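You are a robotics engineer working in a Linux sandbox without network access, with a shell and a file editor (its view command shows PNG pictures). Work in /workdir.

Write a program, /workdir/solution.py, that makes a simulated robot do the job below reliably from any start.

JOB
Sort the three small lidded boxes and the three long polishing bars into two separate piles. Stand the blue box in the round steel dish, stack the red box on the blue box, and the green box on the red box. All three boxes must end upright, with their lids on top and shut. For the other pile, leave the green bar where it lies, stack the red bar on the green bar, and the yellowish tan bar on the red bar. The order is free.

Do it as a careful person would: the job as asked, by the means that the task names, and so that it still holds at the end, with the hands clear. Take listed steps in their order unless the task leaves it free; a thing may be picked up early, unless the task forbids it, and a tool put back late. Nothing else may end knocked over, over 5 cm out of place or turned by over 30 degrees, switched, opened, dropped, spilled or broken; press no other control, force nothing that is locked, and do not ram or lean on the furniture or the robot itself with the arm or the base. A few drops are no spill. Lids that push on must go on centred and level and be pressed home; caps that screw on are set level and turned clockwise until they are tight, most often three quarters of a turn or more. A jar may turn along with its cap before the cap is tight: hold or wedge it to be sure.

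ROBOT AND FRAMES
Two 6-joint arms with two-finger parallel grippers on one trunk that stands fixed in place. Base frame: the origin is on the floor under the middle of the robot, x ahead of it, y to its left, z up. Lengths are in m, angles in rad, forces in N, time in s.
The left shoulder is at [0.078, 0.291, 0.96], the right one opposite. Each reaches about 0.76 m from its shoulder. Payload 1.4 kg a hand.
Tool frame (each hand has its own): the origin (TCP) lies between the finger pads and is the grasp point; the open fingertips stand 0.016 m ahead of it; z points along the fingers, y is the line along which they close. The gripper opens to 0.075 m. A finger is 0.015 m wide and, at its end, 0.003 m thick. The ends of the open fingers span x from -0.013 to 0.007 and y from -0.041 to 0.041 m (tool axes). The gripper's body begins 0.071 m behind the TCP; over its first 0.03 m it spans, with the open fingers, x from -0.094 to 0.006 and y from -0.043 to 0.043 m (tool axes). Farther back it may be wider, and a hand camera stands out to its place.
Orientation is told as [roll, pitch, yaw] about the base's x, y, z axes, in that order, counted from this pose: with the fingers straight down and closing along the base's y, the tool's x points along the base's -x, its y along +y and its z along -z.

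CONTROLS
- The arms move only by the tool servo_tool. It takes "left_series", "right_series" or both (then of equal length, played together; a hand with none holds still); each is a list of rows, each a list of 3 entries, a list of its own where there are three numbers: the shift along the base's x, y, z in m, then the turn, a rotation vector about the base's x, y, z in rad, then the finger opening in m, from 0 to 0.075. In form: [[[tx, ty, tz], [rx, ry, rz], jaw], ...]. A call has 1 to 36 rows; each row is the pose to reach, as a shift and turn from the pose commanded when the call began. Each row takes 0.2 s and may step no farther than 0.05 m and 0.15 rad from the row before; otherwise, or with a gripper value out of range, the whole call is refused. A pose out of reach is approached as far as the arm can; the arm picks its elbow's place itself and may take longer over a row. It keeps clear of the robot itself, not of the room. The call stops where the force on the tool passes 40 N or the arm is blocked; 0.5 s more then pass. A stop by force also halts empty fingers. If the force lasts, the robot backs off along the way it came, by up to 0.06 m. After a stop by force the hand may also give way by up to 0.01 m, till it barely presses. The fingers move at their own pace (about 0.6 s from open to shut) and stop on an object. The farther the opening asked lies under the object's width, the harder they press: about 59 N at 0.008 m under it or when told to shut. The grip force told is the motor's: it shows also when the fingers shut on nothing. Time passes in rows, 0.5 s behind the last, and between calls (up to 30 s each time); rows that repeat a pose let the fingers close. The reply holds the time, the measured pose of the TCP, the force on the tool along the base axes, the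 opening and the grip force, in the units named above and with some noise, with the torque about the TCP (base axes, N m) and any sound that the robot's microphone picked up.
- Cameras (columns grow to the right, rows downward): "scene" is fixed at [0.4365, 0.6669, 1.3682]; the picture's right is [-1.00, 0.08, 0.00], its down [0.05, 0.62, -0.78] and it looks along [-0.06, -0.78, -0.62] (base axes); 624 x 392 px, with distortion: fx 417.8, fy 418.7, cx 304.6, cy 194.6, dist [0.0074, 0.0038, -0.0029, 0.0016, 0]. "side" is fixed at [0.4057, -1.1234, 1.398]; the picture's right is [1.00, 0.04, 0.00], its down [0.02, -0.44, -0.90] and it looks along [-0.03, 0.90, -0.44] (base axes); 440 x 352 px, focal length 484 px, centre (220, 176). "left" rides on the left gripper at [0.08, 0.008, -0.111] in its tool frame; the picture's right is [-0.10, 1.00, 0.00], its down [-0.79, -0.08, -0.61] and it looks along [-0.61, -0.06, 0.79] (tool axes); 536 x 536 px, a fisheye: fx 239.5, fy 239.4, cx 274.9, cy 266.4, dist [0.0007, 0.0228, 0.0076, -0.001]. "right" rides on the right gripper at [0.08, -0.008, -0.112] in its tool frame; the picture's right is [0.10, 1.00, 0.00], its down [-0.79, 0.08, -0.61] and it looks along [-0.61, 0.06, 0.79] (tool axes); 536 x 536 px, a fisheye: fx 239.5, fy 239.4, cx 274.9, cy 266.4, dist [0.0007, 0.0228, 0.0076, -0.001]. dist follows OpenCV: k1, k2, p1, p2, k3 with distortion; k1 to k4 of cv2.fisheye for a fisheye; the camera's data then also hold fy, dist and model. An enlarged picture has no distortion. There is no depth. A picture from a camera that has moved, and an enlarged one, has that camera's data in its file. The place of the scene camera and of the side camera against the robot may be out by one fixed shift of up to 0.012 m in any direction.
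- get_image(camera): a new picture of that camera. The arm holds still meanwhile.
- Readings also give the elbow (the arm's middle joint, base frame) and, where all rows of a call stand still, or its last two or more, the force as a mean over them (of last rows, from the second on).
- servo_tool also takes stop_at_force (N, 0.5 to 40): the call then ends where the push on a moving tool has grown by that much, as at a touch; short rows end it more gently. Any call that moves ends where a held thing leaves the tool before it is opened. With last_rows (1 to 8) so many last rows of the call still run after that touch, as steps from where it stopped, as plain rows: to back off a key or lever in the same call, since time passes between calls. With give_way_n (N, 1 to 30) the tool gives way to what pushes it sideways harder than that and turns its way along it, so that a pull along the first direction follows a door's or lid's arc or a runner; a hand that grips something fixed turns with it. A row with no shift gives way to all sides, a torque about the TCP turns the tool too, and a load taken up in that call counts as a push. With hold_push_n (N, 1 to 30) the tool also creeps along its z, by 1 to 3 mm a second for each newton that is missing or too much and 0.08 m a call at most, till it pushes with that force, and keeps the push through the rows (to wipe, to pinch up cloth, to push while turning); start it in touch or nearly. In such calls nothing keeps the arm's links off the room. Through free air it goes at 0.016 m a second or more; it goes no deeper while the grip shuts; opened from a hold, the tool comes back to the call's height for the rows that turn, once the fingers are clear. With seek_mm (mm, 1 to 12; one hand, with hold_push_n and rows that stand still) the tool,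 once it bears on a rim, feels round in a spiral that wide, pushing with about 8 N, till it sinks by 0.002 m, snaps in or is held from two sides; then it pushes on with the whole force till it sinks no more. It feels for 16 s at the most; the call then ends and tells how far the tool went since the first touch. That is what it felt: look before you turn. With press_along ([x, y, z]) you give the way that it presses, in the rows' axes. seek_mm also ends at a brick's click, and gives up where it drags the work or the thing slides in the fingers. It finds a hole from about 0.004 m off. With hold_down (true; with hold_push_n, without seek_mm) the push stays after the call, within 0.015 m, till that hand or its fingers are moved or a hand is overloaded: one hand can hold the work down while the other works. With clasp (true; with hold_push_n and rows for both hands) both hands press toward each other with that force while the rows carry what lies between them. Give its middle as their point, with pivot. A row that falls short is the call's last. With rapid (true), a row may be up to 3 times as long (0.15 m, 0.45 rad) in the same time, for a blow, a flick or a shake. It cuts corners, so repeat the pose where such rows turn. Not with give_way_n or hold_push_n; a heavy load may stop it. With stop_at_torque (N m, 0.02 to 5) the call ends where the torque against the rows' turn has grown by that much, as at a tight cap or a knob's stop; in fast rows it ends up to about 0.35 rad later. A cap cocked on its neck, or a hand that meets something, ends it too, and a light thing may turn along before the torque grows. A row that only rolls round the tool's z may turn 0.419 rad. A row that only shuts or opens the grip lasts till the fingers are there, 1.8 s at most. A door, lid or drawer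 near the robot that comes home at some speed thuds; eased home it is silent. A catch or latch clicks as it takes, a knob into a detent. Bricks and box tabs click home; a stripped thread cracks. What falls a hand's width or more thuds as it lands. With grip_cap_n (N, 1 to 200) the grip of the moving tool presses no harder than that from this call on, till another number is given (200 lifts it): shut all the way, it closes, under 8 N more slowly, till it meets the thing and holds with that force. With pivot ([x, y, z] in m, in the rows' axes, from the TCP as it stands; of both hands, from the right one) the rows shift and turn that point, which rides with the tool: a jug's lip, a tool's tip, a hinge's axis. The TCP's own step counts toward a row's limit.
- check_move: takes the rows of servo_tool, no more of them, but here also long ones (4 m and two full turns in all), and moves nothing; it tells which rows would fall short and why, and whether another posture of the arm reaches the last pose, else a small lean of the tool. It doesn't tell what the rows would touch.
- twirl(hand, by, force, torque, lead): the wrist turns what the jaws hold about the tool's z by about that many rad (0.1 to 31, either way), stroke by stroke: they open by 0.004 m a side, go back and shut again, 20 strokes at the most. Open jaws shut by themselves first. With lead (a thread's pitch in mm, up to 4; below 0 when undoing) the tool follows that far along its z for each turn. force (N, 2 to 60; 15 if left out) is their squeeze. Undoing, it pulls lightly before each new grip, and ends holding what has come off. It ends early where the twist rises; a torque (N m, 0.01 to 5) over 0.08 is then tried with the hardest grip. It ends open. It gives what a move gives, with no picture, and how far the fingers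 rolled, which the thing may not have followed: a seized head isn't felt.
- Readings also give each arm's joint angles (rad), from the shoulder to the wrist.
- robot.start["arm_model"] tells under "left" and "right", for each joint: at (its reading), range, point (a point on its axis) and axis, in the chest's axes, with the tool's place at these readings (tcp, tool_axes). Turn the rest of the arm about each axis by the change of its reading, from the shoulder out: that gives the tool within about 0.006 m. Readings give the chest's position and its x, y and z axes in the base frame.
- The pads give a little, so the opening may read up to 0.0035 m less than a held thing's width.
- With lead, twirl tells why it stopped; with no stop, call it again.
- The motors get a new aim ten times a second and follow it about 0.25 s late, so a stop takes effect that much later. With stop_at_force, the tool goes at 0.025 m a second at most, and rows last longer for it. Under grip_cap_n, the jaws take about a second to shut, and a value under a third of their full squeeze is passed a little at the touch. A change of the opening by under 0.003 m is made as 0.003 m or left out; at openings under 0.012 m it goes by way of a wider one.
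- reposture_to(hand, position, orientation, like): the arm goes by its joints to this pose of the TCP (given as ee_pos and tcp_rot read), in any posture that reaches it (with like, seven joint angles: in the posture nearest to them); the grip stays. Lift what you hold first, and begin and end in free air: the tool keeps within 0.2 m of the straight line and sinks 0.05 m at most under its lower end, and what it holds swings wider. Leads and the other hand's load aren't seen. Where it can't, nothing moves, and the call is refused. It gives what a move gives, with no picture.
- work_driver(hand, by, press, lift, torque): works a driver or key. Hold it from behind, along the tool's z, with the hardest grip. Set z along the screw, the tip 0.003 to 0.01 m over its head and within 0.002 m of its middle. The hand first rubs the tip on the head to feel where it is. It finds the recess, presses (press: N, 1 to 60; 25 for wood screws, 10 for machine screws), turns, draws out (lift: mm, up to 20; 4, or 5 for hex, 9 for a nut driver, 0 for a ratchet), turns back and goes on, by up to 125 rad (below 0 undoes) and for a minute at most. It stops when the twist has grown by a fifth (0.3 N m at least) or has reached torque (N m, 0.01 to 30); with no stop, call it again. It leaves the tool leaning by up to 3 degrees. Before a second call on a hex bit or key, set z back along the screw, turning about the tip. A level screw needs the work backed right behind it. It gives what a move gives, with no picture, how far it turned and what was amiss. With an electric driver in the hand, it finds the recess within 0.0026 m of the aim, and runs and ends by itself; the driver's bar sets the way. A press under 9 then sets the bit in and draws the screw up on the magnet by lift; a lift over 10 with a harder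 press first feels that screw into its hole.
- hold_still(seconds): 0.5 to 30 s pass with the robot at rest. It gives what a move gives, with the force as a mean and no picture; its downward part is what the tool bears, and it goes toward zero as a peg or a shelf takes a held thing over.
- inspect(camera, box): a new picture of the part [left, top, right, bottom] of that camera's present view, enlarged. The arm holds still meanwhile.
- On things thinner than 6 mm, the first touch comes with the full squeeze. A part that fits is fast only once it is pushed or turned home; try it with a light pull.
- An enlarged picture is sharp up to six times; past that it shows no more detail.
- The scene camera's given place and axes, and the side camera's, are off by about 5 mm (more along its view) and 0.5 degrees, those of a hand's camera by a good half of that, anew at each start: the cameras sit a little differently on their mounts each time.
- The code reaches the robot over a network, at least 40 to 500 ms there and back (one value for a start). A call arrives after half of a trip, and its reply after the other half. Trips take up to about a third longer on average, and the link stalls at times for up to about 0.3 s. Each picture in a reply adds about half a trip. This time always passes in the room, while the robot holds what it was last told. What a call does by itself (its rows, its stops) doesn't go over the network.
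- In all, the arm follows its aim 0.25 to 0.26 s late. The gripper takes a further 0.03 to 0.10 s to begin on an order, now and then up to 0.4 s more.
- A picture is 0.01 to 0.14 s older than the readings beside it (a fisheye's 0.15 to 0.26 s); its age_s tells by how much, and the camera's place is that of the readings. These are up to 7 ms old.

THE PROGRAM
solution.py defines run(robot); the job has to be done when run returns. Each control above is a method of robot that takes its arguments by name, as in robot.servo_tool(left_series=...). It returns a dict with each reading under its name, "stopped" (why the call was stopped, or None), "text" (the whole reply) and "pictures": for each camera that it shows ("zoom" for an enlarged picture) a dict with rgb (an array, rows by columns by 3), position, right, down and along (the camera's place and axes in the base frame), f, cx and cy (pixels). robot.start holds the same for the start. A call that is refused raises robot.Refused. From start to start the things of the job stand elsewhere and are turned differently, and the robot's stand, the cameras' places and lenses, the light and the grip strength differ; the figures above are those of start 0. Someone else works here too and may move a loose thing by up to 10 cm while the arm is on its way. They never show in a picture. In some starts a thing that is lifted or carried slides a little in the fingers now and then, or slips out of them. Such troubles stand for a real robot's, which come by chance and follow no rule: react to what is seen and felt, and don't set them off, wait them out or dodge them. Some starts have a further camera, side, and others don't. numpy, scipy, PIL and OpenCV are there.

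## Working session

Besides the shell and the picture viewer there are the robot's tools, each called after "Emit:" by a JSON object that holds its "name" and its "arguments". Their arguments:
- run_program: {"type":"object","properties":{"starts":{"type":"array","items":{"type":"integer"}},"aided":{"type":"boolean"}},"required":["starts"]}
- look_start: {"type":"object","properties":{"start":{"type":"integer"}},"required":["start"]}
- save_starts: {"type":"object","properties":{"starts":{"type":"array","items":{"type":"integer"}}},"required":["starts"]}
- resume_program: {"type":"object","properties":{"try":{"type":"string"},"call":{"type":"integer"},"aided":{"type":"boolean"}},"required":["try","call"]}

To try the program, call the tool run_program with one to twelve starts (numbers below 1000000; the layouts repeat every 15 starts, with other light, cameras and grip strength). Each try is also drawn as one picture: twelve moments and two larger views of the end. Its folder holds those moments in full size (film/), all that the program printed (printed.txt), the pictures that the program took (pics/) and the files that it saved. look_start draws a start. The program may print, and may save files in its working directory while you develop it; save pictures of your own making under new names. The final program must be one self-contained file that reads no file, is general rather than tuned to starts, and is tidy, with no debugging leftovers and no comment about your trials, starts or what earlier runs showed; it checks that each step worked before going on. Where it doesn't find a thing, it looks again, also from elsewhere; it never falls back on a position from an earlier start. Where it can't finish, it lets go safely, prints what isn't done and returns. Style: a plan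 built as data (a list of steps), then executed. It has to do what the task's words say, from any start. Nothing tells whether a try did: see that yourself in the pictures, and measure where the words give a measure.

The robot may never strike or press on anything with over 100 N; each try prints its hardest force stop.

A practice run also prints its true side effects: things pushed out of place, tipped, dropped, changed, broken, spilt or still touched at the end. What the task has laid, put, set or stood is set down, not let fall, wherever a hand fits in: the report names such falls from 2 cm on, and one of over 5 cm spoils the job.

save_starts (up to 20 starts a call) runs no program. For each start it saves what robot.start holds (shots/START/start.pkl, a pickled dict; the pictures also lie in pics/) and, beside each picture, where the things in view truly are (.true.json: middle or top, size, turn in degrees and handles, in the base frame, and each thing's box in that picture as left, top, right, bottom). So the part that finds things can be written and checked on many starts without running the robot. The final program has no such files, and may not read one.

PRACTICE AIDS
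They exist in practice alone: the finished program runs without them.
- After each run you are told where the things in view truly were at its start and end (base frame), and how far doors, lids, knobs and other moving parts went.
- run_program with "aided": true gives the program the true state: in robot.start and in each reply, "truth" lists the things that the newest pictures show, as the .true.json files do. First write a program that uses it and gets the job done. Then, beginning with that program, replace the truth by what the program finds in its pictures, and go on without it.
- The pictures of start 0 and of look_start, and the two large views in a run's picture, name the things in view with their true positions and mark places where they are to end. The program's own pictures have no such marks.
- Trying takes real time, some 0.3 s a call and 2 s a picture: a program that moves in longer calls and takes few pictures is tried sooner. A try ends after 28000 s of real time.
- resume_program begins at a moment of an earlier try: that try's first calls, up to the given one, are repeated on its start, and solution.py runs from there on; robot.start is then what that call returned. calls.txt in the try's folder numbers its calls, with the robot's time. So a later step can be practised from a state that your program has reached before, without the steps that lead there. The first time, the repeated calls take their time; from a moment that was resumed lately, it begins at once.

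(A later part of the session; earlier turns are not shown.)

```bash
cd /workdir && ls src dev | head -80 && wc -l src/*.py && cat src/c_plan.py
```

```text
dev:
build.py
colstat.py
common.py
evalsearch.py
fits.py
fric.py
fric2.py
kin.py
lg.sh
maps.py
mont.py
pic.py
sol_013.py
src_v1
src_v2
src_v3
sub.py
summ.py
t1.py
t85.py
t_53.py
t_blue.py
t_blue2.py
t_blue3.py
t_calls.py
t_clasp.py
t_ends.py
t_k.py
t_kin.py
t_lean.py
t_map.py
t_marg.py
t_moved.py
t_place.py
t_plan.py
t_plate.py
t_q.py
t_random.py
t_robust.py
t_robust2.py
t_same.py
t_search.py
t_shape.py
t_slides.py
t_survey.py
t_tau.py
t_tips.py
t_wrong.py
tips.py
z_inject.py

src:
a_vision.py
b_kin.py
c_plan.py
d_job.py
z_dev.py
  340 src/a_vision.py
  273 src/b_kin.py
  262 src/c_plan.py
  541 src/d_job.py
   91 src/z_dev.py
 1507 total


# ---------------------------------------------------------------- the things

@dataclass(eq=False)
class Shape:
    half: np.ndarray       # half of its size along its own x, y and z; the fingers close along y
    cloud: np.ndarray      # points whose outline is the thing's outline
    period: float          # the turn after which the outline is the same again
    seat: float            # the height over its foot at which it bears another thing

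    @property
    def width(self):
        return 2 * self.half[1]

    @property
    def height(self):
        return 2 * self.half[2]

    @property
    def rim(self):
        """How far it stands up over its seat."""
        return self.height - self.seat


BOX = Shape(np.array([0.027, 0.027, 0.021]), rounded_block((0.027, 0.027, 0.02), 0.006) - 0.001 * UP, np.pi / 2, 0.037)
BAR = Shape(np.array([0.055, 0.015, 0.012]), rounded_block((0.055, 0.015, 0.012), 0.002), np.pi, 0.024)
DISH = Shape(np.array([0.075, 0.075, 0.021]), circle(0.0745, 0.021), 0.1, 0.014)
SPOT = Shape(np.zeros(3), np.zeros((0, 3)), np.pi, 0.0)            # a free place on the bench
PLATE = pose((0.0, 0.0, 0.7)), np.array([0.165, 0.44, 0.167])      # what the robot is mounted on

THINGS = [("dish", "steel", DISH), ("blue box", "blue", BOX), ("red box", "red", BOX), ("green box", "green", BOX),
          ("green bar", "green", BAR), ("red bar", "red", BAR), ("tan bar", "yellow", BAR)]


@dataclass(eq=False)
class Thing:
    """A thing of the job, and what is known of it."""
    name: str
    colour: str
    shape: Shape
    pose: np.ndarray = None    # None until it is found
    on: "Thing" = None         # what it stands on; None for the bench
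    centred: bool = False      # whether it was seen to stand on the middle of that
    measured: bool = False     # whether its pose comes from a close look
    doubtful: bool = False     # whether it has been lost from sight since
    slid: bool = False         # whether it has slid in the fingers, which can drag a lid ajar
    fell: bool = False         # whether it got to its place by slipping out of them
    clasp: float = 0.0         # above 0 where a box's clasp and hinge were seen on its x sides, below 0 on its y sides
    missed_at: list = field(default_factory=list)      # where it was looked for in vain

    @property
    def lowest(self):
        return self if self.on is None else self.on.lowest

    @property
    def foot(self):
        return BENCH_Z if self.on is None else self.on.foot + self.on.shape.seat

    @property
    def level(self):
        """The height of its middle."""
        return self.foot + self.shape.half[2]

    @property
    def cloud(self):
        return apply(self.pose, self.shape.cloud)

    @property
    def edge(self):
        """The colour that its outline is told by."""
        return "bright" if self.shape is DISH else self.colour

    @property
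    def in_place(self):
        """Whether it has been set down where the plan wants it."""
        supports = [step["on"] for step in PLAN if step["stack"] == self.name]
        return not supports or (self.centred and not self.fell and self.on.name in supports)

    def offset(self, place):
        """How far a pose is from its middle, along its own x and y."""
        return np.abs((place - self.pose)[:3, 3] @ self.pose[:3, :2])

    def put(self, place):
        """Takes a new pose, in that one of its like-looking turns which is nearest to the old."""
        yaw = yaw_of(self.pose)
        yaw += 0.0 if self.shape is DISH else wrapped(yaw_of(place) - yaw, self.shape.period)
        self.pose = pose([*place[:2, 3], self.level], turn(yaw * UP))

    def distance(self, points):
        """How far points are from it; for the dish, from its flaring wall."""
        if self.shape is not DISH:
            return block_distance(points, self.pose, self.shape.half + [0.002, 0.002, 0])
        x, y, z = np.moveaxis(points - self.pose[:3, 3], -1, 0)
        wall = np.clip(z, -DISH.half[2], DISH.half[2])
        return np.hypot(np.hypot(x, y) - (DISH.half[0] + (wall - DISH.half[2]) / 3), z - wall) - 0.002


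@dataclass
class Sighting:
    score: float
    fitted: np.ndarray     # the pose that suits the picture best
    upright: np.ndarray    # the pose if it stands at its level


def sight(view, thing, area):
    """Where in an area the picture shows a thing like this one, the likeliest first."""
    shape, found = thing.shape, []
    rotations = [turn(yaw * UP) for yaw in np.arange(0, shape.period, 0.2)]
    cell = 0.008 if shape is DISH else 0.005
    for upright in search(view, thing.colour, shape.cloud, rotations, thing.level, area, cell)[:5]:
        seen = fit(view, thing.edge, shape.cloud, upright, (0.01, 0.01, 0.01, 0.03, 0.03, 0.2), 0.016)
        filled = contrast(view, view.likeness(thing.colour), apply(seen.pose, shape.cloud), np.zeros((1, 3)))[0]
        filled = ramp(filled, 0.05, 0.4) if shape is DISH else filled
        found.append(Sighting(filled * seen.quality * ramp(seen.share, 0.1, 0.4), seen.pose, upright))
    return sorted(found, key=lambda sighting: -sighting.score)


def fit_afresh(view, thing, guess):
    """Fits a standing thing from a rough guess."""
    slack = (0.01, 0.01, 0.01, 0.06, 0.06, 0.15)
    first = fit(view, thing.edge, thing.shape.cloud, guess, slack)
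    return fit(view, thing.edge, thing.shape.cloud, levelled(first.pose), slack)


def clasp_evidence(view, box):
    """Above 0 if the box's brass shows on its x sides or is missing on its y sides, below 0 the other way round."""
    patch = np.stack(np.meshgrid(0.028, np.linspace(-0.005, 0.005, 9), np.linspace(-0.008, 0.01, 37)), -1)[:, 0]
    evidence = 0.0
    for quarter in range(4):
        side = box.pose @ pose(rotation=turn(quarter * np.pi / 2 * UP))
        facing = unit(view.origin - apply(side, patch.mean((0, 1)))) @ side[:3, 0]
        brass = view.sample(view.likeness("brass"), apply(side, patch))
        if facing > 0.15 and np.isfinite(brass).all():
            evidence += (-1) ** quarter * (3.0 if brass.mean() > 0.05 else -facing)
    return evidence


# ---------------------------------------------------------------- choosing how to take and set a thing

TIP_GAP = 0.004        # the fingertips end this far above the foot of what they hold
LOOKOUT = 0.085        # the hand looks at a thing from this much higher than it takes it
REGRASP_COST = 1.5     # of setting a thing aside and taking it anew


@dataclass
class Grasp:
    arm: Arm
    hold: np.ndarray       # the tool's pose in the thing's frame
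    opening: float
    cost: float


def clearance(placed, obstacles):
    """For each set of points, their least distance from the things and the robot's plate."""
    return np.min([thing.distance(placed) for thing in obstacles] + [block_distance(placed, *PLATE)], axis=(0, 2))


def room(poses, opening, obstacles):
    """The hand's clearance in each pose; all but the fingertips have to keep twice as far off."""
    tips, rest = (apply_each(poses, points) for points in hand_points(opening))
    over_bench = rest[..., 2].min(1) - BENCH_Z - 0.01
    return np.minimum(clearance(tips, obstacles), 0.5 * np.minimum(clearance(rest, obstacles), over_bench))


def headroom(path, points, obstacles):
    """The least height of these points on the hand over anything that they come near."""
    placed = apply_each(path, points).reshape(-1, 3)
    gaps = [placed[:, 2] - BENCH_Z, block_distance(placed, *PLATE)]
    for thing in obstacles:
        top = thing.foot + thing.shape.height
        gaps.append(placed[thing.distance(placed * [1, 1, 0] + top * UP) < 0.045, 2] - top)
    return np.concatenate(gaps).min()


def route(arm, goal, points, obstacles):
    """The lowest swing to over a goal that is within reach and keeps these points on the hand clear of the things."""
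    best, most = None, -np.inf
    for height in np.arange(min(arm.tool[2, 3], goal[2, 3], 1.0), 1.08, 0.01):
        path = arm.arc(*(raised(end, max(height - end[2, 3], 0)) for end in (arm.tool, goal)), 25)
        merit = min(headroom(path, points, obstacles) - 0.02, 0) + 0.1 * min(arm.margin(path[1:-1]).min(), 0)
        if merit > most:
            best, most = path, merit
        if merit >= 0:
            break
    dev_log("travel", arm.name, goal[:3, 3].round(3), "merit %.3f cruise %.3f" % (most, best[12][2, 3]))  #DEV
    return best


def holds(thing):
    """Every way to hold a thing low down by two opposite sides: (the tool's pose in its frame, opening, cost)."""
    for quarter in range(0, 4, 1 if thing.shape is BOX else 2):
        on_clasp = thing.clasp > 0 if quarter % 2 else thing.clasp < 0
        for pitch in np.radians([-15, 0, 10, 20, 25, 30, 35, 40]):
            rotation = turn(quarter * np.pi / 2 * UP) @ turn([0, -pitch, 0]) @ FINGERS_DOWN
            height = TIP_GAP - thing.shape.half[2] - (FINGER_TIP @ rotation[2]).min()
            hold = pose(-0.006 * rotation[:, 2] * [1, 1, 0] + height * UP, rotation)
            for play, cost in ((0.016, 0.0), (0.010, 1.2)):
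                opening = min(thing.shape.width + play + 0.005 * on_clasp, WIDEST)
                yield hold, opening, cost + 1.5 * on_clasp + 0.3 * abs(pitch - 0.3)


def goals(thing, support):
    """Every way to stand a thing on the middle of its support: its poses, and what each costs for being askew."""
    angles = np.radians(np.arange(0, 360, 15))
    place = [*support.pose[:2, 3], replace(thing, on=support).level]
    askew = np.abs(wrapped(angles, support.shape.period)) * (support.shape is not DISH)
    poses = np.array([pose(place, turn((yaw_of(support.pose) + angle) * UP)) for angle in angles])
    return poses, 2 * askew + 0.3 * (askew > 0.01)


def station_cost(arm, poses, hover, opening, obstacles):
    """What it costs to come down on each tool pose from so much higher: infinite out of reach or without room."""
    margin = np.minimum(arm.margin(poses), arm.margin(raised(poses, hover)))
    cost = np.full(len(poses), np.inf)
    reached = margin > 0.02
    if reached.any():
        gap = room(poses[reached], opening, obstacles)
        tightness = 3 * ramp(-gap, -0.014, 0) ** 2 + 2 * ramp(-margin[reached], -0.3, 0) ** 2
        cost[reached] = np.where(gap > 0.001, tightness, np.inf)
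    return cost


def best_goal(arm, hold, opening, thing, support, things):
    """The cheapest pose to set a thing down in with this hold on it, and its cost."""
    places, askew = goals(thing, support)
    others = [other for other in things if other not in (thing, support) or other.shape is DISH]
    cost = askew + station_cost(arm, places @ hold, support.shape.rim + 0.015, opening - 0.004, others)
    return places[cost.argmin()], cost.min()


def grasps(arms, thing, support, things):
    """The holds with which an arm can both take the thing and set it on its support."""
    others = [other for other in things if other not in (thing, thing.on) or other.shape is DISH]
    found = []
    for arm, (hold, opening, cost) in itertools.product(arms, holds(thing)):
        cost += station_cost(arm, (thing.pose @ hold)[None], LOOKOUT - 0.02, opening, others)[0]
        if np.isfinite(cost):
            cost += best_goal(arm, hold, opening, thing, support, things)[1]
        if np.isfinite(cost):
            found.append(Grasp(arm, hold, opening, cost))
    return found


def least_cost(arms, thing, support, things):
    return min((grasp.cost for grasp in grasps(arms, thing, support, things)), default=np.inf)


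def way_round(arms, thing, support, things, places):
    """A spot, at one of these places, where it pays to set the thing down and take it anew; None if there is none."""
    others = [other for other in things if other is not thing]
    best, least = None, least_cost(arms, thing, support, things) - REGRASP_COST
    for place, yaw in itertools.product(places, np.radians(np.arange(0, 180, 30))):
        spot = Thing("bench", "", SPOT, pose([*place[:2, 3], BENCH_Z], turn(yaw * UP)))
        there = replace(thing, pose=raised(spot.pose, thing.shape.half[2]), on=None)
        free = all(apart(other.pose, place) > 0.05 and other.distance(there.cloud).min() > 0.02 for other in others)
        if free and least > 0:
            cost = least_cost(arms, thing, spot, things)
            cost += least_cost(arms, there, support, others) if cost < least else 0
            if cost < least:
                best, least = spot, cost
    return best
```

```bash
cd /workdir && cat src/a_vision.py
```

```text
"""Builds two piles: the three lidded boxes in the steel dish, and the three polishing bars on the green one.

The things are first found by their colours in a fixed camera's picture. A hand then measures each from close by, by
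fitting its outline to a picture, which also shows how far the hand truly is from its readings. What is carried is
watched on the way, lowered until it bears, and looked at again before the next step begins.

Poses are 4 x 4 matrices in the base frame unless told otherwise; lengths are in m and angles in rad.
"""
import itertools
from dataclasses import dataclass, field, replace

import cv2
import numpy as np
from scipy.spatial.transform import Rotation

PLAN = [
    {"stack": "red bar", "on": "green bar"},
    {"stack": "tan bar", "on": "red bar"},
    {"stack": "blue box", "on": "dish"},
    {"stack": "red box", "on": "blue box"},
    {"stack": "green box", "on": "red box"},
]
TRIES = 8                                  # for each step

BENCH_Z = 0.76
WORK_AREA = (0.18, 0.74, -0.54, 0.52)      # least and greatest x and y of the bench within reach


# ---------------------------------------------------------------- geometry

UP = np.array([0.0, 0.0, 1.0])


def unit(vectors):
    return vectors / np.linalg.norm(vectors, axis=-1, keepdims=True)


def ramp(value, low, high):
    """Rises from 0 at low to 1 at high."""
    return np.clip((value - low) / (high - low), 0.0, 1.0)


def wrapped(angle, period=2 * np.pi):
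    return (angle + period / 2) % period - period / 2


def turn(vector):
    return Rotation.from_rotvec(vector).as_matrix()


def turn_of(matrix):
    return Rotation.from_matrix(matrix).as_rotvec()


def pose(position=(0, 0, 0), rotation=np.eye(3)):
    matrix = np.eye(4)
    matrix[:3, :3], matrix[:3, 3] = rotation, position
    return matrix


def apply(matrix, points):
    return points @ matrix[:3, :3].T + matrix[:3, 3]


def apply_each(poses, points):
    return np.einsum("nij,pj->npi", poses[:, :3, :3], points) + poses[:, None, :3, 3]


def raised(matrix, height):
    return pose(height * UP) @ matrix


def yaw_of(matrix):
    return np.arctan2(matrix[1, 0], matrix[0, 0])


def levelled(matrix):
    """The pose with its tilt taken out."""
    return pose(matrix[:3, 3], turn(yaw_of(turn(np.cross(matrix[:3, 2], UP)) @ matrix[:3, :3]) * UP))


def difference(a, b):
    """The shift and the turn that lead from pose a to pose b."""
    return b[:3, 3] - a[:3, 3], turn_of(b[:3, :3] @ a[:3, :3].T)


def mismatch(a, b):
    """The distance and the angle between two poses."""
    return tuple(np.linalg.norm(part) for part in difference(a, b))


def agree(a, b, distance, angle):
    shift, twist = mismatch(a, b)
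    return shift < distance and twist < angle


def apart(a, b):
    """The distance between two poses, seen from above."""
    return np.linalg.norm(a[:2, 3] - b[:2, 3])


def around(place, reach):
    """The square area round a pose."""
    x, y = place[:2, 3]
    return x - reach, x + reach, y - reach, y + reach


def line(a, b, count):
    """Evenly spaced poses from a to b."""
    shift, twist = difference(a, b)
    return np.array([pose(a[:3, 3] + t * shift, turn(t * twist) @ a[:3, :3]) for t in np.linspace(0, 1, count)])


def rounded_block(half, radius, count=400):
    """Points on the rounded corners of a block."""
    k = np.arange(count) + 0.5
    z, angle = 1 - 2 * k / count, k * np.pi * (3 - np.sqrt(5))
    ways = np.c_[np.sqrt(1 - z * z) * np.cos(angle), np.sqrt(1 - z * z) * np.sin(angle), z]
    return np.sign(ways) * (np.array(half) - radius) + radius * ways


def circle(radius, z, count=72):
    angle = np.linspace(0, 2 * np.pi, count, endpoint=False)
    return np.c_[radius * np.cos(angle), radius * np.sin(angle), np.full(count, z)]


def lattice(first, last, spacing=0.009):
    """Points that fill the solid between two rectangles, each given as (x0, x1, y0, y1, z)."""
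    points = []
    for x0, x1, y0, y1, z in np.linspace(first, last, int(abs(last[4] - first[4]) / spacing) + 2):
        xs, ys = (np.linspace(a, b, int(abs(b - a) / spacing) + 2) for a, b in ((x0, x1), (y0, y1)))
        points += [(x, y, z) for x in xs for y in ys]
    return np.array(points)


def block_distance(points, place, half):
    """How far points are outside a block."""
    beyond = np.abs(apply(np.linalg.inv(place), points)) - half
    return np.linalg.norm(np.maximum(beyond, 0), axis=-1) + np.minimum(beyond.max(-1), 0)


# ---------------------------------------------------------------- pictures

WOOD_CHROMA = (0.21, -0.17)    # the bench top's log(red / green) and log(blue / green) without any tint


class View:
    """A picture, with its camera and a mask of the parts that are not to be used."""

    def __init__(self, picture, cast=(0.0, 0.0)):
        self.picture, self.cast = picture, cast
        self.origin = np.array(picture["position"], float)
        self.axes = np.array([picture["right"], picture["down"], picture["along"]], float)
        self.rgb = cv2.GaussianBlur(picture["rgb"].astype(np.float32), (0, 0), 0.7) + 5
        self.hidden = np.zeros(self.rgb.shape[:2], np.uint8)
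        self.maps = {}

    def project(self, points):
        """The pixels at which points show."""
        lens, k = self.picture, self.picture.get("dist")
        x, y, z = np.moveaxis((points - self.origin) @ self.axes.T, -1, 0)
        if lens.get("model") == "fisheye":
            r = np.hypot(x, y) + 1e-9
            a = np.arctan2(r, z)
            scale = np.where(a < 1.1, a * np.polyval([*k[::-1], 1], a * a), 9 * a) / r
            x, y = x * scale, y * scale
        else:
            x, y = x / np.maximum(z, 1e-3), y / np.maximum(z, 1e-3)
            if k is not None:
                q = np.minimum(x * x + y * y, 2.0)
                scale = np.polyval([k[4], k[1], k[0], 1], q)
                x, y = (x * scale + 2 * k[2] * x * y + k[3] * (q + 2 * x * x),
                        y * scale + 2 * k[3] * x * y + k[2] * (q + 2 * y * y))
        pixels = np.stack([lens["f"] * x + lens["cx"], lens.get("fy", lens["f"]) * y + lens["cy"]], -1)
        return np.clip(pixels - 0.5, -5000, 5000)

    def pixel_size(self, point):
        return np.linalg.norm(point - self.origin) / self.picture["f"]

    def sample(self, image, points):
        """The values of a map of this picture where these points show; NaN outside it."""
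        pixels = self.project(points).astype(np.float32)
        rows = pixels.reshape(-1, pixels.shape[-2], 2)
        return cv2.remap(image, rows, None, cv2.INTER_LINEAR, borderValue=(np.nan,) * 4).reshape(pixels.shape[:-1])

    def chroma(self):
        """Maps of log(red / green) and log(blue / green), freed of the tint, and of log(green)."""
        red, green, blue = np.moveaxis(np.log(self.rgb), -1, 0)
        return red - green - self.cast[0], blue - green - self.cast[1], green

    def likeness(self, colour):
        """A map that is high where the picture has this colour, and NaN where it is masked."""
        if colour not in self.maps:
            image = colour_map(colour, *self.chroma()).astype(np.float32)
            if colour in ("red", "green", "blue"):     # a box's hinge and clasp must leave no holes in it
                brass = cv2.dilate(colour_map("brass", *self.chroma()), np.ones((7, 7))) > 0.5
                image[brass] = cv2.morphologyEx(image, cv2.MORPH_CLOSE, np.ones((27, 27)))[brass]
            self.maps[colour] = image
        return np.where(self.hidden > 0, np.float32(np.nan), self.maps[colour])

    def outline(self, cloud, count):
        """Points evenly spread along a convex cloud's outline, and the way outward at each."""
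        middle = cloud.mean(0)
        along = unit(middle - self.origin)
        across = unit(np.cross(along, self.axes[1] + 0.01))
        rays = cloud - self.origin
        flat = np.c_[rays @ across, rays @ np.cross(along, across)] / (rays @ along)[:, None]
        loop = cv2.convexHull(flat.astype(np.float32), returnPoints=False).ravel()
        loop = np.r_[loop, loop[0]]
        length = np.r_[0, np.cumsum(np.linalg.norm(np.diff(flat[loop], axis=0), axis=1))]
        at = (np.arange(count) + 0.5) / count * length[-1]
        piece = np.searchsorted(length, at) - 1
        a, b = cloud[loop[piece]], cloud[loop[piece + 1]]
        points = a + (b - a) * ((at - length[piece]) / np.diff(length)[piece])[:, None]
        outward = unit(np.cross(b - a, points - self.origin))
        return points, outward * np.sign(np.sum(outward * (points - middle), 1))[:, None]

    def hide(self, cloud, margin=0.002):
        """Masks what a cloud covers."""
        points, outward = self.outline(cloud, 60)
        cv2.fillPoly(self.hidden, [self.project(points + margin * outward).round().astype(np.int32)], 1)

    def frame(self, cloud, margin=0.02):
        """The square of the picture that holds a cloud."""
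        points, outward = self.outline(cloud, 40)
        pixels = self.project(points + margin * outward)
        middle, half = (pixels.min(0) + pixels.max(0)) / 2, max(np.ptp(pixels, axis=0).max() / 2, 20)
        size = np.array(self.rgb.shape[1::-1])
        return [int(v) for v in (*np.clip(middle - half, 0, size - 40), *np.clip(middle + half, 40, size))]


def colour_map(colour, u, v, light):
    """How much each pixel is of a colour, from the maps of View.chroma."""
    w = 0.87 * u + v       # nought for grey and for wood in any light
    if colour == "red":
        return ramp(w, 0.05, 0.4) * ramp(u - v, 0.1, 0.3)
    if colour == "blue":
        return ramp(w, 0.02, 0.15) * ramp(v - u, -0.15, 0.2)
    if colour == "green":
        return ramp(-w, 0.08, 0.4) * ramp(-u - 0.2 * v, -0.05, 0.15)
    if colour == "brass":
        return ramp(-w, 0.04, 0.24) * ramp(u, -0.12, -0.02) * ramp(-v, 0.12, 0.25)
    if colour == "yellow":
        return colour_map("brass", u, v, light) * ramp(light, 3.6, 4.1)
    if colour == "steel":
        return ramp(light, np.log(60), np.log(130)) * ramp(-np.abs(u - v), -0.45, -0.25) * ramp(-np.abs(w), -0.2, -0.1)
    return light


def colour_cast(picture):
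    """The tint of camera and light, told from the wood of the bench top."""
    view = View(picture)
    spots = np.stack(np.meshgrid(np.arange(0.38, 0.62, 0.01), np.arange(-0.35, 0.35, 0.01), BENCH_Z), -1)[:, :, 0]
    red, blue = (view.sample(channel, spots) for channel in view.chroma()[:2])
    wood = red - blue > np.nanpercentile(red - blue, 35)
    return np.median(red[wood]) - WOOD_CHROMA[0], np.median(blue[wood]) - WOOD_CHROMA[1]


def contrast(view, image, cloud, shifts):
    """How much higher a map is inside a cloud's outline than round it, for each of these shifts of the cloud."""
    points, outward = view.outline(cloud, 32)
    middle = cloud.mean(0)
    gap = max(0.003, 1.5 * view.pixel_size(middle))
    inside = view.sample(image, np.r_[points - gap * outward, (points[::2] + middle) / 2] + shifts[:, None])
    outside = view.sample(image, points + (gap + 0.002) * outward + shifts[:, None])
    return (np.nansum(inside, -1) / (np.isfinite(inside).sum(-1) + 0.1 * np.isnan(inside).sum(-1) + 1)
            - np.nansum(outside, -1) / (np.isfinite(outside).sum(-1) + 1))


def search(view, colour, cloud, rotations, z, area, cell):
    """Poses at this height in which a cloud covers a patch of this colour: one for each tile, the best first."""
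    image = view.likeness(colour)
    xs, ys = np.arange(area[0], area[1], cell), np.arange(area[2], area[3], cell)
    grid = np.stack([*np.meshgrid(xs, ys), np.full((len(ys), len(xs)), z)], -1)
    likely = cv2.blur(np.nan_to_num(view.sample(np.nan_to_num(image, nan=1), grid)), (4, 4)) > 0.45
    tiles = (np.arange(len(ys))[:, None] // 24) * 1000 + np.arange(len(xs)) // 24
    found = []
    for tile in np.unique(tiles[likely]):
        spots = grid[likely & (tiles == tile)]
        middle = spots.mean(0)
        scores = np.array([contrast(view, image, cloud @ way.T + middle, spots - middle) for way in rotations])
        way, spot = np.unravel_index(scores.argmax(), scores.shape)
        found.append((scores.max(), pose(spots[spot], rotations[way])))
    return [place for _, place in sorted(found, key=lambda item: -item[0])]


@dataclass
class Fit:
    """A pose found by fitting an outline, and how each stretch of that outline fared."""
    pose: np.ndarray
    outward: np.ndarray
    seen: np.ndarray       # in the picture and not masked
    good: np.ndarray       # lying on an edge

    @property
    def quality(self):
        return self.good.sum() / max(self.seen.sum(), 1)

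    @property
    def share(self):
        return self.seen.mean()


def find_edges(view, image, points, outward, span):
    """Where a map falls most steeply within a span of each point: how far outward, by how much, and if it shows."""
    step = span / 12
    offsets = np.arange(-16, 17) * step
    profile = view.sample(image, points[:, None] + offsets[:, None] * outward[:, None])
    window = np.lib.stride_tricks.sliding_window_view(profile, 9, axis=1)
    drop = np.nan_to_num(window @ (np.array([1, 2, 3, 3, 0, -3, -3, -2, -1]) / 9))
    peak = (drop * (1 - 0.4 * (offsets[4:-4] / span) ** 2))[:, 1:-1].argmax(1) + 1
    before, top, after = (drop[np.arange(len(peak)), peak + k] for k in (-1, 0, 1))
    between = np.clip((before - after) / (2 * (before + after - 2 * top) - 1e-6), -1, 1)
    return offsets[peak + 4] + step * between, top, np.isfinite(profile[:, 8:-8]).all(1)


def fit(view, colour, cloud, guess, slack, reach=0.008):
    """Lays a cloud's outline on the edges of a colour that are within reach of it.

    Slack is the doubt in the guess, along and about its own axes."""
    image = view.likeness(colour)
    pixel = view.pixel_size(guess[:3, 3])
    axes = np.kron(np.eye(2), guess[:3, :3])
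    prior = axes @ np.diag(1 / np.square(slack)) @ axes.T
    now = guess
    for span in np.geomspace(max(reach, 4 * pixel), max(0.0015, 3 * pixel), 8):
        points, outward = view.outline(apply(now, cloud), 120)
        error, drop, seen = find_edges(view, image, points, outward, span)
        strength = seen * ramp(drop, 0.1, 0.4)
        jacobian = np.c_[outward, np.cross(points - now[:3, 3], outward)]
        pull_back = prior @ np.concatenate(difference(guess, now))
        rest = error
        for _ in range(4):
            weight = strength / (1 + (3 * rest / span) ** 2) ** 2 / max(2 * pixel, 0.001) ** 2
            change = np.linalg.solve(jacobian.T * weight @ jacobian + prior, jacobian.T @ (weight * error) - pull_back)
            rest = error - jacobian @ change
        now = pose(now[:3, 3] + change[:3], turn(change[3:]) @ now[:3, :3])
    good = (strength > 0.3) & (np.abs(rest) < max(0.0008, 1.2 * pixel))
    dev_fit(view, colour, cloud, guess, slack, now, points, outward, error, good, seen, rest)  #DEV
    return Fit(now, outward, seen, good)
```

```bash
cd /workdir && cat src/b_kin.py
```

```text
# ---------------------------------------------------------------- the arm and the hand

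FINGERS_DOWN = np.diag([-1.0, 1.0, -1.0])
WIDEST = 0.075

# The parts of the hand, in the tool's frame; a finger's y counts from its pad.
FINGER_TIP = lattice((-0.009, 0.007, 0, 0.0035, 0.016), (-0.047, 0.007, 0, 0.012, -0.029))
FINGER_ROOT = lattice((-0.047, 0.007, 0, 0.012, -0.029), (-0.094, 0.007, 0, 0.029, -0.062), 0.015)
HAND_BODY = lattice((-0.094, 0.007, -0.05, 0.05, -0.062), (-0.094, 0.007, -0.05, 0.05, -0.09), 0.02)
HAND_WRIST = lattice((-0.088, -0.013, -0.03, 0.03, -0.09), (-0.088, -0.013, -0.03, 0.03, -0.2), 0.03)
HAND_CAMERA = np.r_[lattice((0.07, 0.103, -0.021, 0.021, -0.102), (0.07, 0.103, -0.021, 0.021, -0.137), 0.018),
                    lattice((-0.013, 0.07, -0.011, 0.011, -0.112), (-0.013, 0.07, -0.011, 0.011, -0.126), 0.025)]


def fingers(part, opening):
    """A part of the one finger and of the other."""
    return [(part + [0, opening / 2, 0]) * [1, side, 1] for side in (-1, 1)]


def hand_points(opening):
    """The points of both fingertips, and those of the rest of the hand."""
    return (np.concatenate(fingers(FINGER_TIP, opening)),
            np.concatenate([*fingers(FINGER_ROOT, opening), HAND_BODY, HAND_WRIST, HAND_CAMERA]))


class Kinematics:
    """The six moving joints of one arm, from the model that the robot gives of it.

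    Points in the upright plane of the arm are complex numbers: the way outward, plus i times the height."""

    def __init__(self, model, chest):
        points, axes = np.array(model["point"]) + chest, np.array(model["axis"])
        self.foot = points[0]
        self.limits = np.delete(model["range"], 2, 0)
        self.hinges = list(zip(np.delete(points, 2, 0), unit(np.delete(axes, 2, 0))))
        self.rest = np.delete(model["at"], 2)
        self.rest_tool = pose(np.array(model["tcp"]) + chest, np.array(model["tool_axes"]).T)
        wrist = points[6] + axes[6] * ((points[5] - points[6]) @ axes[6])
        self.wrist_in_tool = apply(np.linalg.inv(self.rest_tool), wrist)
        radial = np.cross(axes[1], UP)
        shoulder, elbow, knuckle, centre = ((p - self.foot) @ radial + 1j * p[2] for p in (*points[[1, 3, 4]], wrist))
        self.shoulder, self.upper, self.fore = shoulder, abs(elbow - shoulder), abs(knuckle - elbow)
        self.signs = np.sign([axes[0][2], 1, 1, 1, axes[5] @ radial, axes[6] @ self.rest_tool[:3, 2]])
        self.wrist_link = self.signs[4] * (knuckle - centre) / (axes[5] @ radial + 1j * axes[5][2])
        self.zero = self.rest - self.signs * self._solve(self.rest_tool[None])[0][0]

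    def _solve(self, poses):
        """The bends of the arm for each pose of the tool, and how much longer the arm could stretch."""
        x_tool, z_tool = poses[:, :3, 0], poses[:, :3, 2]
        wrist = poses[:, :3, 3] + poses[:, :3, :3] @ self.wrist_in_tool
        plan = (wrist[:, 0] - self.foot[0]) + 1j * (wrist[:, 1] - self.foot[1])
        radial = unit(np.c_[plan.real, plan.imag, np.zeros(len(plan))])
        across = np.cross(UP, radial)
        axis = unit(np.cross(z_tool, across))
        heading = np.sum(axis * radial, 1) + 1j * axis[:, 2]
        span = np.abs(plan) + 1j * wrist[:, 2] + self.wrist_link * heading - self.shoulder
        length = np.abs(span)
        rise = np.arccos(np.clip((length ** 2 + self.upper ** 2 - self.fore ** 2) / (2 * length * self.upper), -1, 1))
        upper = np.angle(span) + rise
        fore = np.angle(span - self.upper * np.exp(1j * upper))
        roll = np.arctan2(np.sum(np.cross(x_tool, axis) * z_tool, 1), -np.sum(x_tool * axis, 1))
        sway = np.arcsin(np.clip(np.sum(z_tool * across, 1), -1, 1))
        bends = np.c_[np.angle(plan), -upper, upper - fore, fore - np.angle(heading), sway, roll]
        return bends, self.upper + self.fore - length

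    def joints(self, poses):
        return self.zero + self.signs * self._solve(poses)[0]

    def tool_at(self, joints):
        result = np.eye(4)
        for (point, axis), angle in zip(self.hinges, joints - self.rest):
            rotation = turn(axis * angle)
            result = result @ pose(point - rotation @ point, rotation)
        return result @ self.rest_tool

    def margin(self, poses):
        """How far each pose is from the joints' ends and from full stretch, in rad; below 0 is out of reach."""
        bends, spare = self._solve(poses)
        joints = self.zero + self.signs * bends
        return np.minimum(np.minimum(joints - self.limits[:, 0], self.limits[:, 1] - joints).min(1), 8 * (spare - 0.01))


class Arm:
    """One arm: where its hand truly is, how it is moved, and what its camera sees."""

    FRICTION = np.array([3.0, 13.0, 8.0, 6.0, 5.0, 4.0]) * 1e-3    # rad by which each joint trails its command

    def __init__(self, robot, name):
        self.robot, self.name, self.reading = robot, name, robot.start
        self.kinematics = Kinematics(robot.start["arm_model"][name], np.array(robot.start["chest position"]))
        self.lean, self.sag = np.eye(3), 0.0                       # what the pictures add to the read turn and height
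        self.trail = np.array([-self.FRICTION, self.FRICTION])     # for each way of turning; learnt as the arm moves
        self.command, self.opening = self.tool, WIDEST
        picture = robot.start["pictures"][name]
        self.whole, self.cast = View(picture), colour_cast(picture)
        self.camera = np.linalg.inv(self.tool) @ pose(self.whole.origin, self.whole.axes.T)

    # ---- where it is, and where it can go

    @property
    def tool(self):
        read = Rotation.from_euler("xyz", self.reading[self.name + "_tcp_rot"]).as_matrix() @ FINGERS_DOWN
        return pose(np.array(self.reading[self.name + "_ee_pos"]) + self.sag * UP, read @ self.lean)

    @property
    def width(self):
        return self.reading[self.name + "_gripper_width"]

    @property
    def touching(self):
        """Whether something pushes the hand up harder than the joints' friction can feign."""
        return self.reading[self.name + "_contact_force"][2] > 11

    def as_read(self, poses):
        return raised(poses, -self.sag) @ pose(rotation=self.lean.T)

    def righted(self, seen):
        """Where an upright thing is that was seen at this tilted pose, the tilt being the hand's own."""
        centre = self.tool[:3, 3]
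        place = centre + turn(np.cross(seen[:3, 2], UP)) @ (seen[:3, 3] - centre)
        return pose(place, levelled(seen)[:3, :3])

    def true_up(self, seen, level):
        """Corrects the hand's tilt and height by a thing that was seen at this pose, but is upright at this level."""
        rise = level - self.righted(seen)[2, 3]
        self.lean = self.lean @ turn(np.cross(seen[:3, 2], UP) @ self.tool[:3, :3])
        self.sag += rise

    def margin(self, poses):
        return self.kinematics.margin(self.as_read(np.asarray(poses)))

    def within_reach(self, goal):
        """The goal, or a pose near it that the arm reaches: drawn in, pushed out or leant along the arm."""
        radial = unit((goal[:3, 3] - self.kinematics.foot) * [1, 1, 0])
        changes = itertools.product(np.arange(-20, 7) * 0.01, np.arange(-4, 9) * 0.1)
        poses = [pose(goal[:3, 3] + shift * radial, turn(lean * np.cross(radial, UP)) @ goal[:3, :3])
                 for shift, lean in sorted(changes, key=lambda change: abs(change[0]) + 0.15 * abs(change[1]))]
        return poses[np.minimum(self.margin(poses), 0.02).argmax()]

    def parking(self, swing=0.0):
        """A pose beside the bench, out of the way and out of the cameras' view."""
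        outward = np.sign(self.kinematics.foot[1]) * UP
        place = self.kinematics.foot + turn(1.3 * outward) @ [0.27, 0, 0]
        return pose([*place[:2], 0.97], turn((1.9 + swing) * outward) @ FINGERS_DOWN)

    def arc(self, start, end, count):
        """A path that swings round the shoulder and keeps the hand's tilt."""
        foot, ends = self.kinematics.foot[:2], []
        for matrix in (start, end):
            radial = complex(*(matrix[:2, 3] - foot))
            heading = np.arctan2(-matrix[0, 1], matrix[1, 1])
            tilt = turn_of(turn(-heading * UP) @ matrix[:3, :3] @ FINGERS_DOWN)
            ends.append(np.r_[abs(radial), np.angle(radial), matrix[2, 3], wrapped(heading - np.angle(radial)), tilt])
        return np.array([pose([*(foot + radius * np.array([np.cos(angle), np.sin(angle)])), z],
                              turn((angle + heading) * UP) @ turn(tilt) @ FINGERS_DOWN)
                         for radius, angle, z, heading, *tilt in np.linspace(*ends, count)])

    # ---- moving: speeds are in m a row, and each move returns why it was stopped, or None

    def follow(self, path, speed):
        """Moves along a dense path, easing in and out."""
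        path = np.r_[self.tool[None], path]
        joints = self.kinematics.joints(self.as_read(path))
        steps = np.linalg.norm(np.diff(path[:, :3, 3], axis=0), axis=1)
        length = np.r_[0, np.cumsum(np.maximum(steps, np.abs(np.diff(joints, axis=0)).max(1) / 4) + 1e-9)]
        t = np.linspace(0, 1, int(np.ceil(1.4 * length[-1] / speed)) + 2)
        eased = (0.2 * t + 0.8 * t * t * (3 - 2 * t)) * length[-1]
        wanted = np.array([np.interp(eased, length, joint) for joint in joints.T]).T
        for first in range(1, len(wanted), 24):
            stopped = self._send(wanted[first:first + 24])
            if stopped:
                return stopped
        return None

    def move(self, goal, speed):
        return self.follow(line(self.tool, goal, 8)[1:], speed)

    def settle(self, goal, speed, tolerance):
        """Moves straight to a pose, and again while the hand comes to rest beside it."""
        for _ in range(3):
            stopped = self.move(goal, speed)
            if stopped or self.touching or agree(self.tool, goal, tolerance, 0.015):
                break
        return stopped

    def set_opening(self, opening):
        self.opening = float(min(opening, WIDEST))
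        self._servo([[[0, 0, 0], [0, 0, 0], self.opening]] * 3)

    def _send(self, wanted):
        """Commands each joint ahead of where it is wanted, by as much as its friction holds it back."""
        start = at = self._joints()
        lag, poses = self._lag() * (not self.touching), [self.command]
        for joints in wanted:
            lag = np.clip(lag + 8 * (joints - at), np.minimum(self.trail[0], lag), np.maximum(self.trail[1], lag))
            command, at = self.kinematics.tool_at(joints + lag), joints
            shift, twist = mismatch(poses[-1], command)
            poses += list(line(poses[-1], command, int(max(shift / 0.045, twist / 0.14)) + 2)[1:])
        poses = poses[:36]
        stopped = self._servo([[*map(list, difference(poses[0], p)), self.opening] for p in poses[1:] + poses[-1:]])
        self.command = self.as_read(self.tool) if stopped else poses[-1]
        dev_sent(self, wanted)  #DEV
        if not (stopped or self.touching):
            way = np.array([[-1], [1]])
            steady = (way * (self._joints() - start) > 0.03) & (way * lag > 0)
            self.trail += 0.25 * steady * np.clip(self._lag() - self.trail, -0.01, 0.01)
        return stopped

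    def _servo(self, rows):
        self.reading = self.robot.servo_tool(**{self.name + "_series": rows})
        dev_call(self, rows)  #DEV
        return self.reading["stopped"]

    def _joints(self):
        return self.kinematics.joints(self.as_read(self.tool[None]))[0]

    def _lag(self):
        return np.clip(self.kinematics.joints(self.command[None])[0] - self._joints(), -0.04, 0.04)

    # ---- looking

    def posed(self, view):
        """The view as taken from where the hand is now held to be."""
        camera = self.tool @ self.camera
        view.origin, view.axes = camera[:3, 3], camera[:3, :3].T
        return view

    def look(self, at=None):
        """The whole picture, or an enlarged one of these points."""
        if at is None:
            picture = self.robot.get_image(camera=self.name)["pictures"][self.name]
        else:
            picture = self.robot.inspect(camera=self.name, box=self.posed(self.whole).frame(at))["pictures"]["zoom"]
        return self.posed(View(picture, self.cast))

    def hide_in(self, view, cloud=None):
        """Masks the hand in its own picture, but not a finger that this cloud does not reach behind."""
        reach = (np.inf, np.inf)
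        if cloud is not None:
            across = apply(np.linalg.inv(self.tool), cloud)[:, 1]
            reach = (-across.min(), across.max())
        parts = [HAND_BODY, HAND_WRIST]
        for part in (FINGER_TIP, FINGER_ROOT):
            parts += [finger for finger, out in zip(fingers(part, self.width), reach) if out > self.width / 2 + 0.004]
        for part in parts:
            view.hide(apply(self.tool, part), 0.003)

    def find_camera(self):
        """Corrects the camera's place on the hand by the fingertips; tells whether they stood out from the ground."""
        cell = 0.0002
        tips = np.array([[0.007, side * (self.width / 2 + cell), 0.0098] for side in (-1, 1)])
        ys, zs = np.meshgrid(np.arange(-0.014, 0.014, cell), np.arange(-0.018, 0.03, cell))
        patches = tips[:, None, None] + np.stack([0 * ys, ys, zs], -1)
        view = self.look(apply(self.tool, patches.reshape(-1, 3)[::97]))
        seen = []
        for patch in patches:
            light = np.nan_to_num(view.sample(view.rgb[..., 1], apply(self.tool, patch)), nan=255)
            dark = np.uint8(light < np.percentile(light, [2, 80]).mean())
            dark = cv2.morphologyEx(dark, cv2.MORPH_OPEN, np.ones((5, 5), np.uint8))
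            labels = cv2.connectedComponents(dark)[1]
            finger = labels == np.bincount(labels[0], dark[0]).argmax()
            row = np.flatnonzero(finger.any(1))[-1] - round(0.002 / cell)      # just behind its end
            cut = patch[row, finger[row]]
            if len(cut) == 0 or not 0.002 < np.ptp(cut[:, 1]) < 0.0055:
                dev_log("camera not found", self.name)  #DEV
                return False
            seen.append(cut.mean(0))
        scale = np.linalg.norm(tips[1] - tips[0]) / np.linalg.norm(seen[1] - seen[0])
        dev_log("camera", self.name, np.round(np.array(seen) * 1000, 1).tolist(), ((tips.mean(0) - scale * (np.mean(seen, 0) - self.camera[:3, 3]) - self.camera[:3, 3]) * 1000).round(1))  #DEV
        self.camera[:3, 3] = tips.mean(0) - scale * (np.mean(seen, 0) - self.camera[:3, 3])
        return True
```

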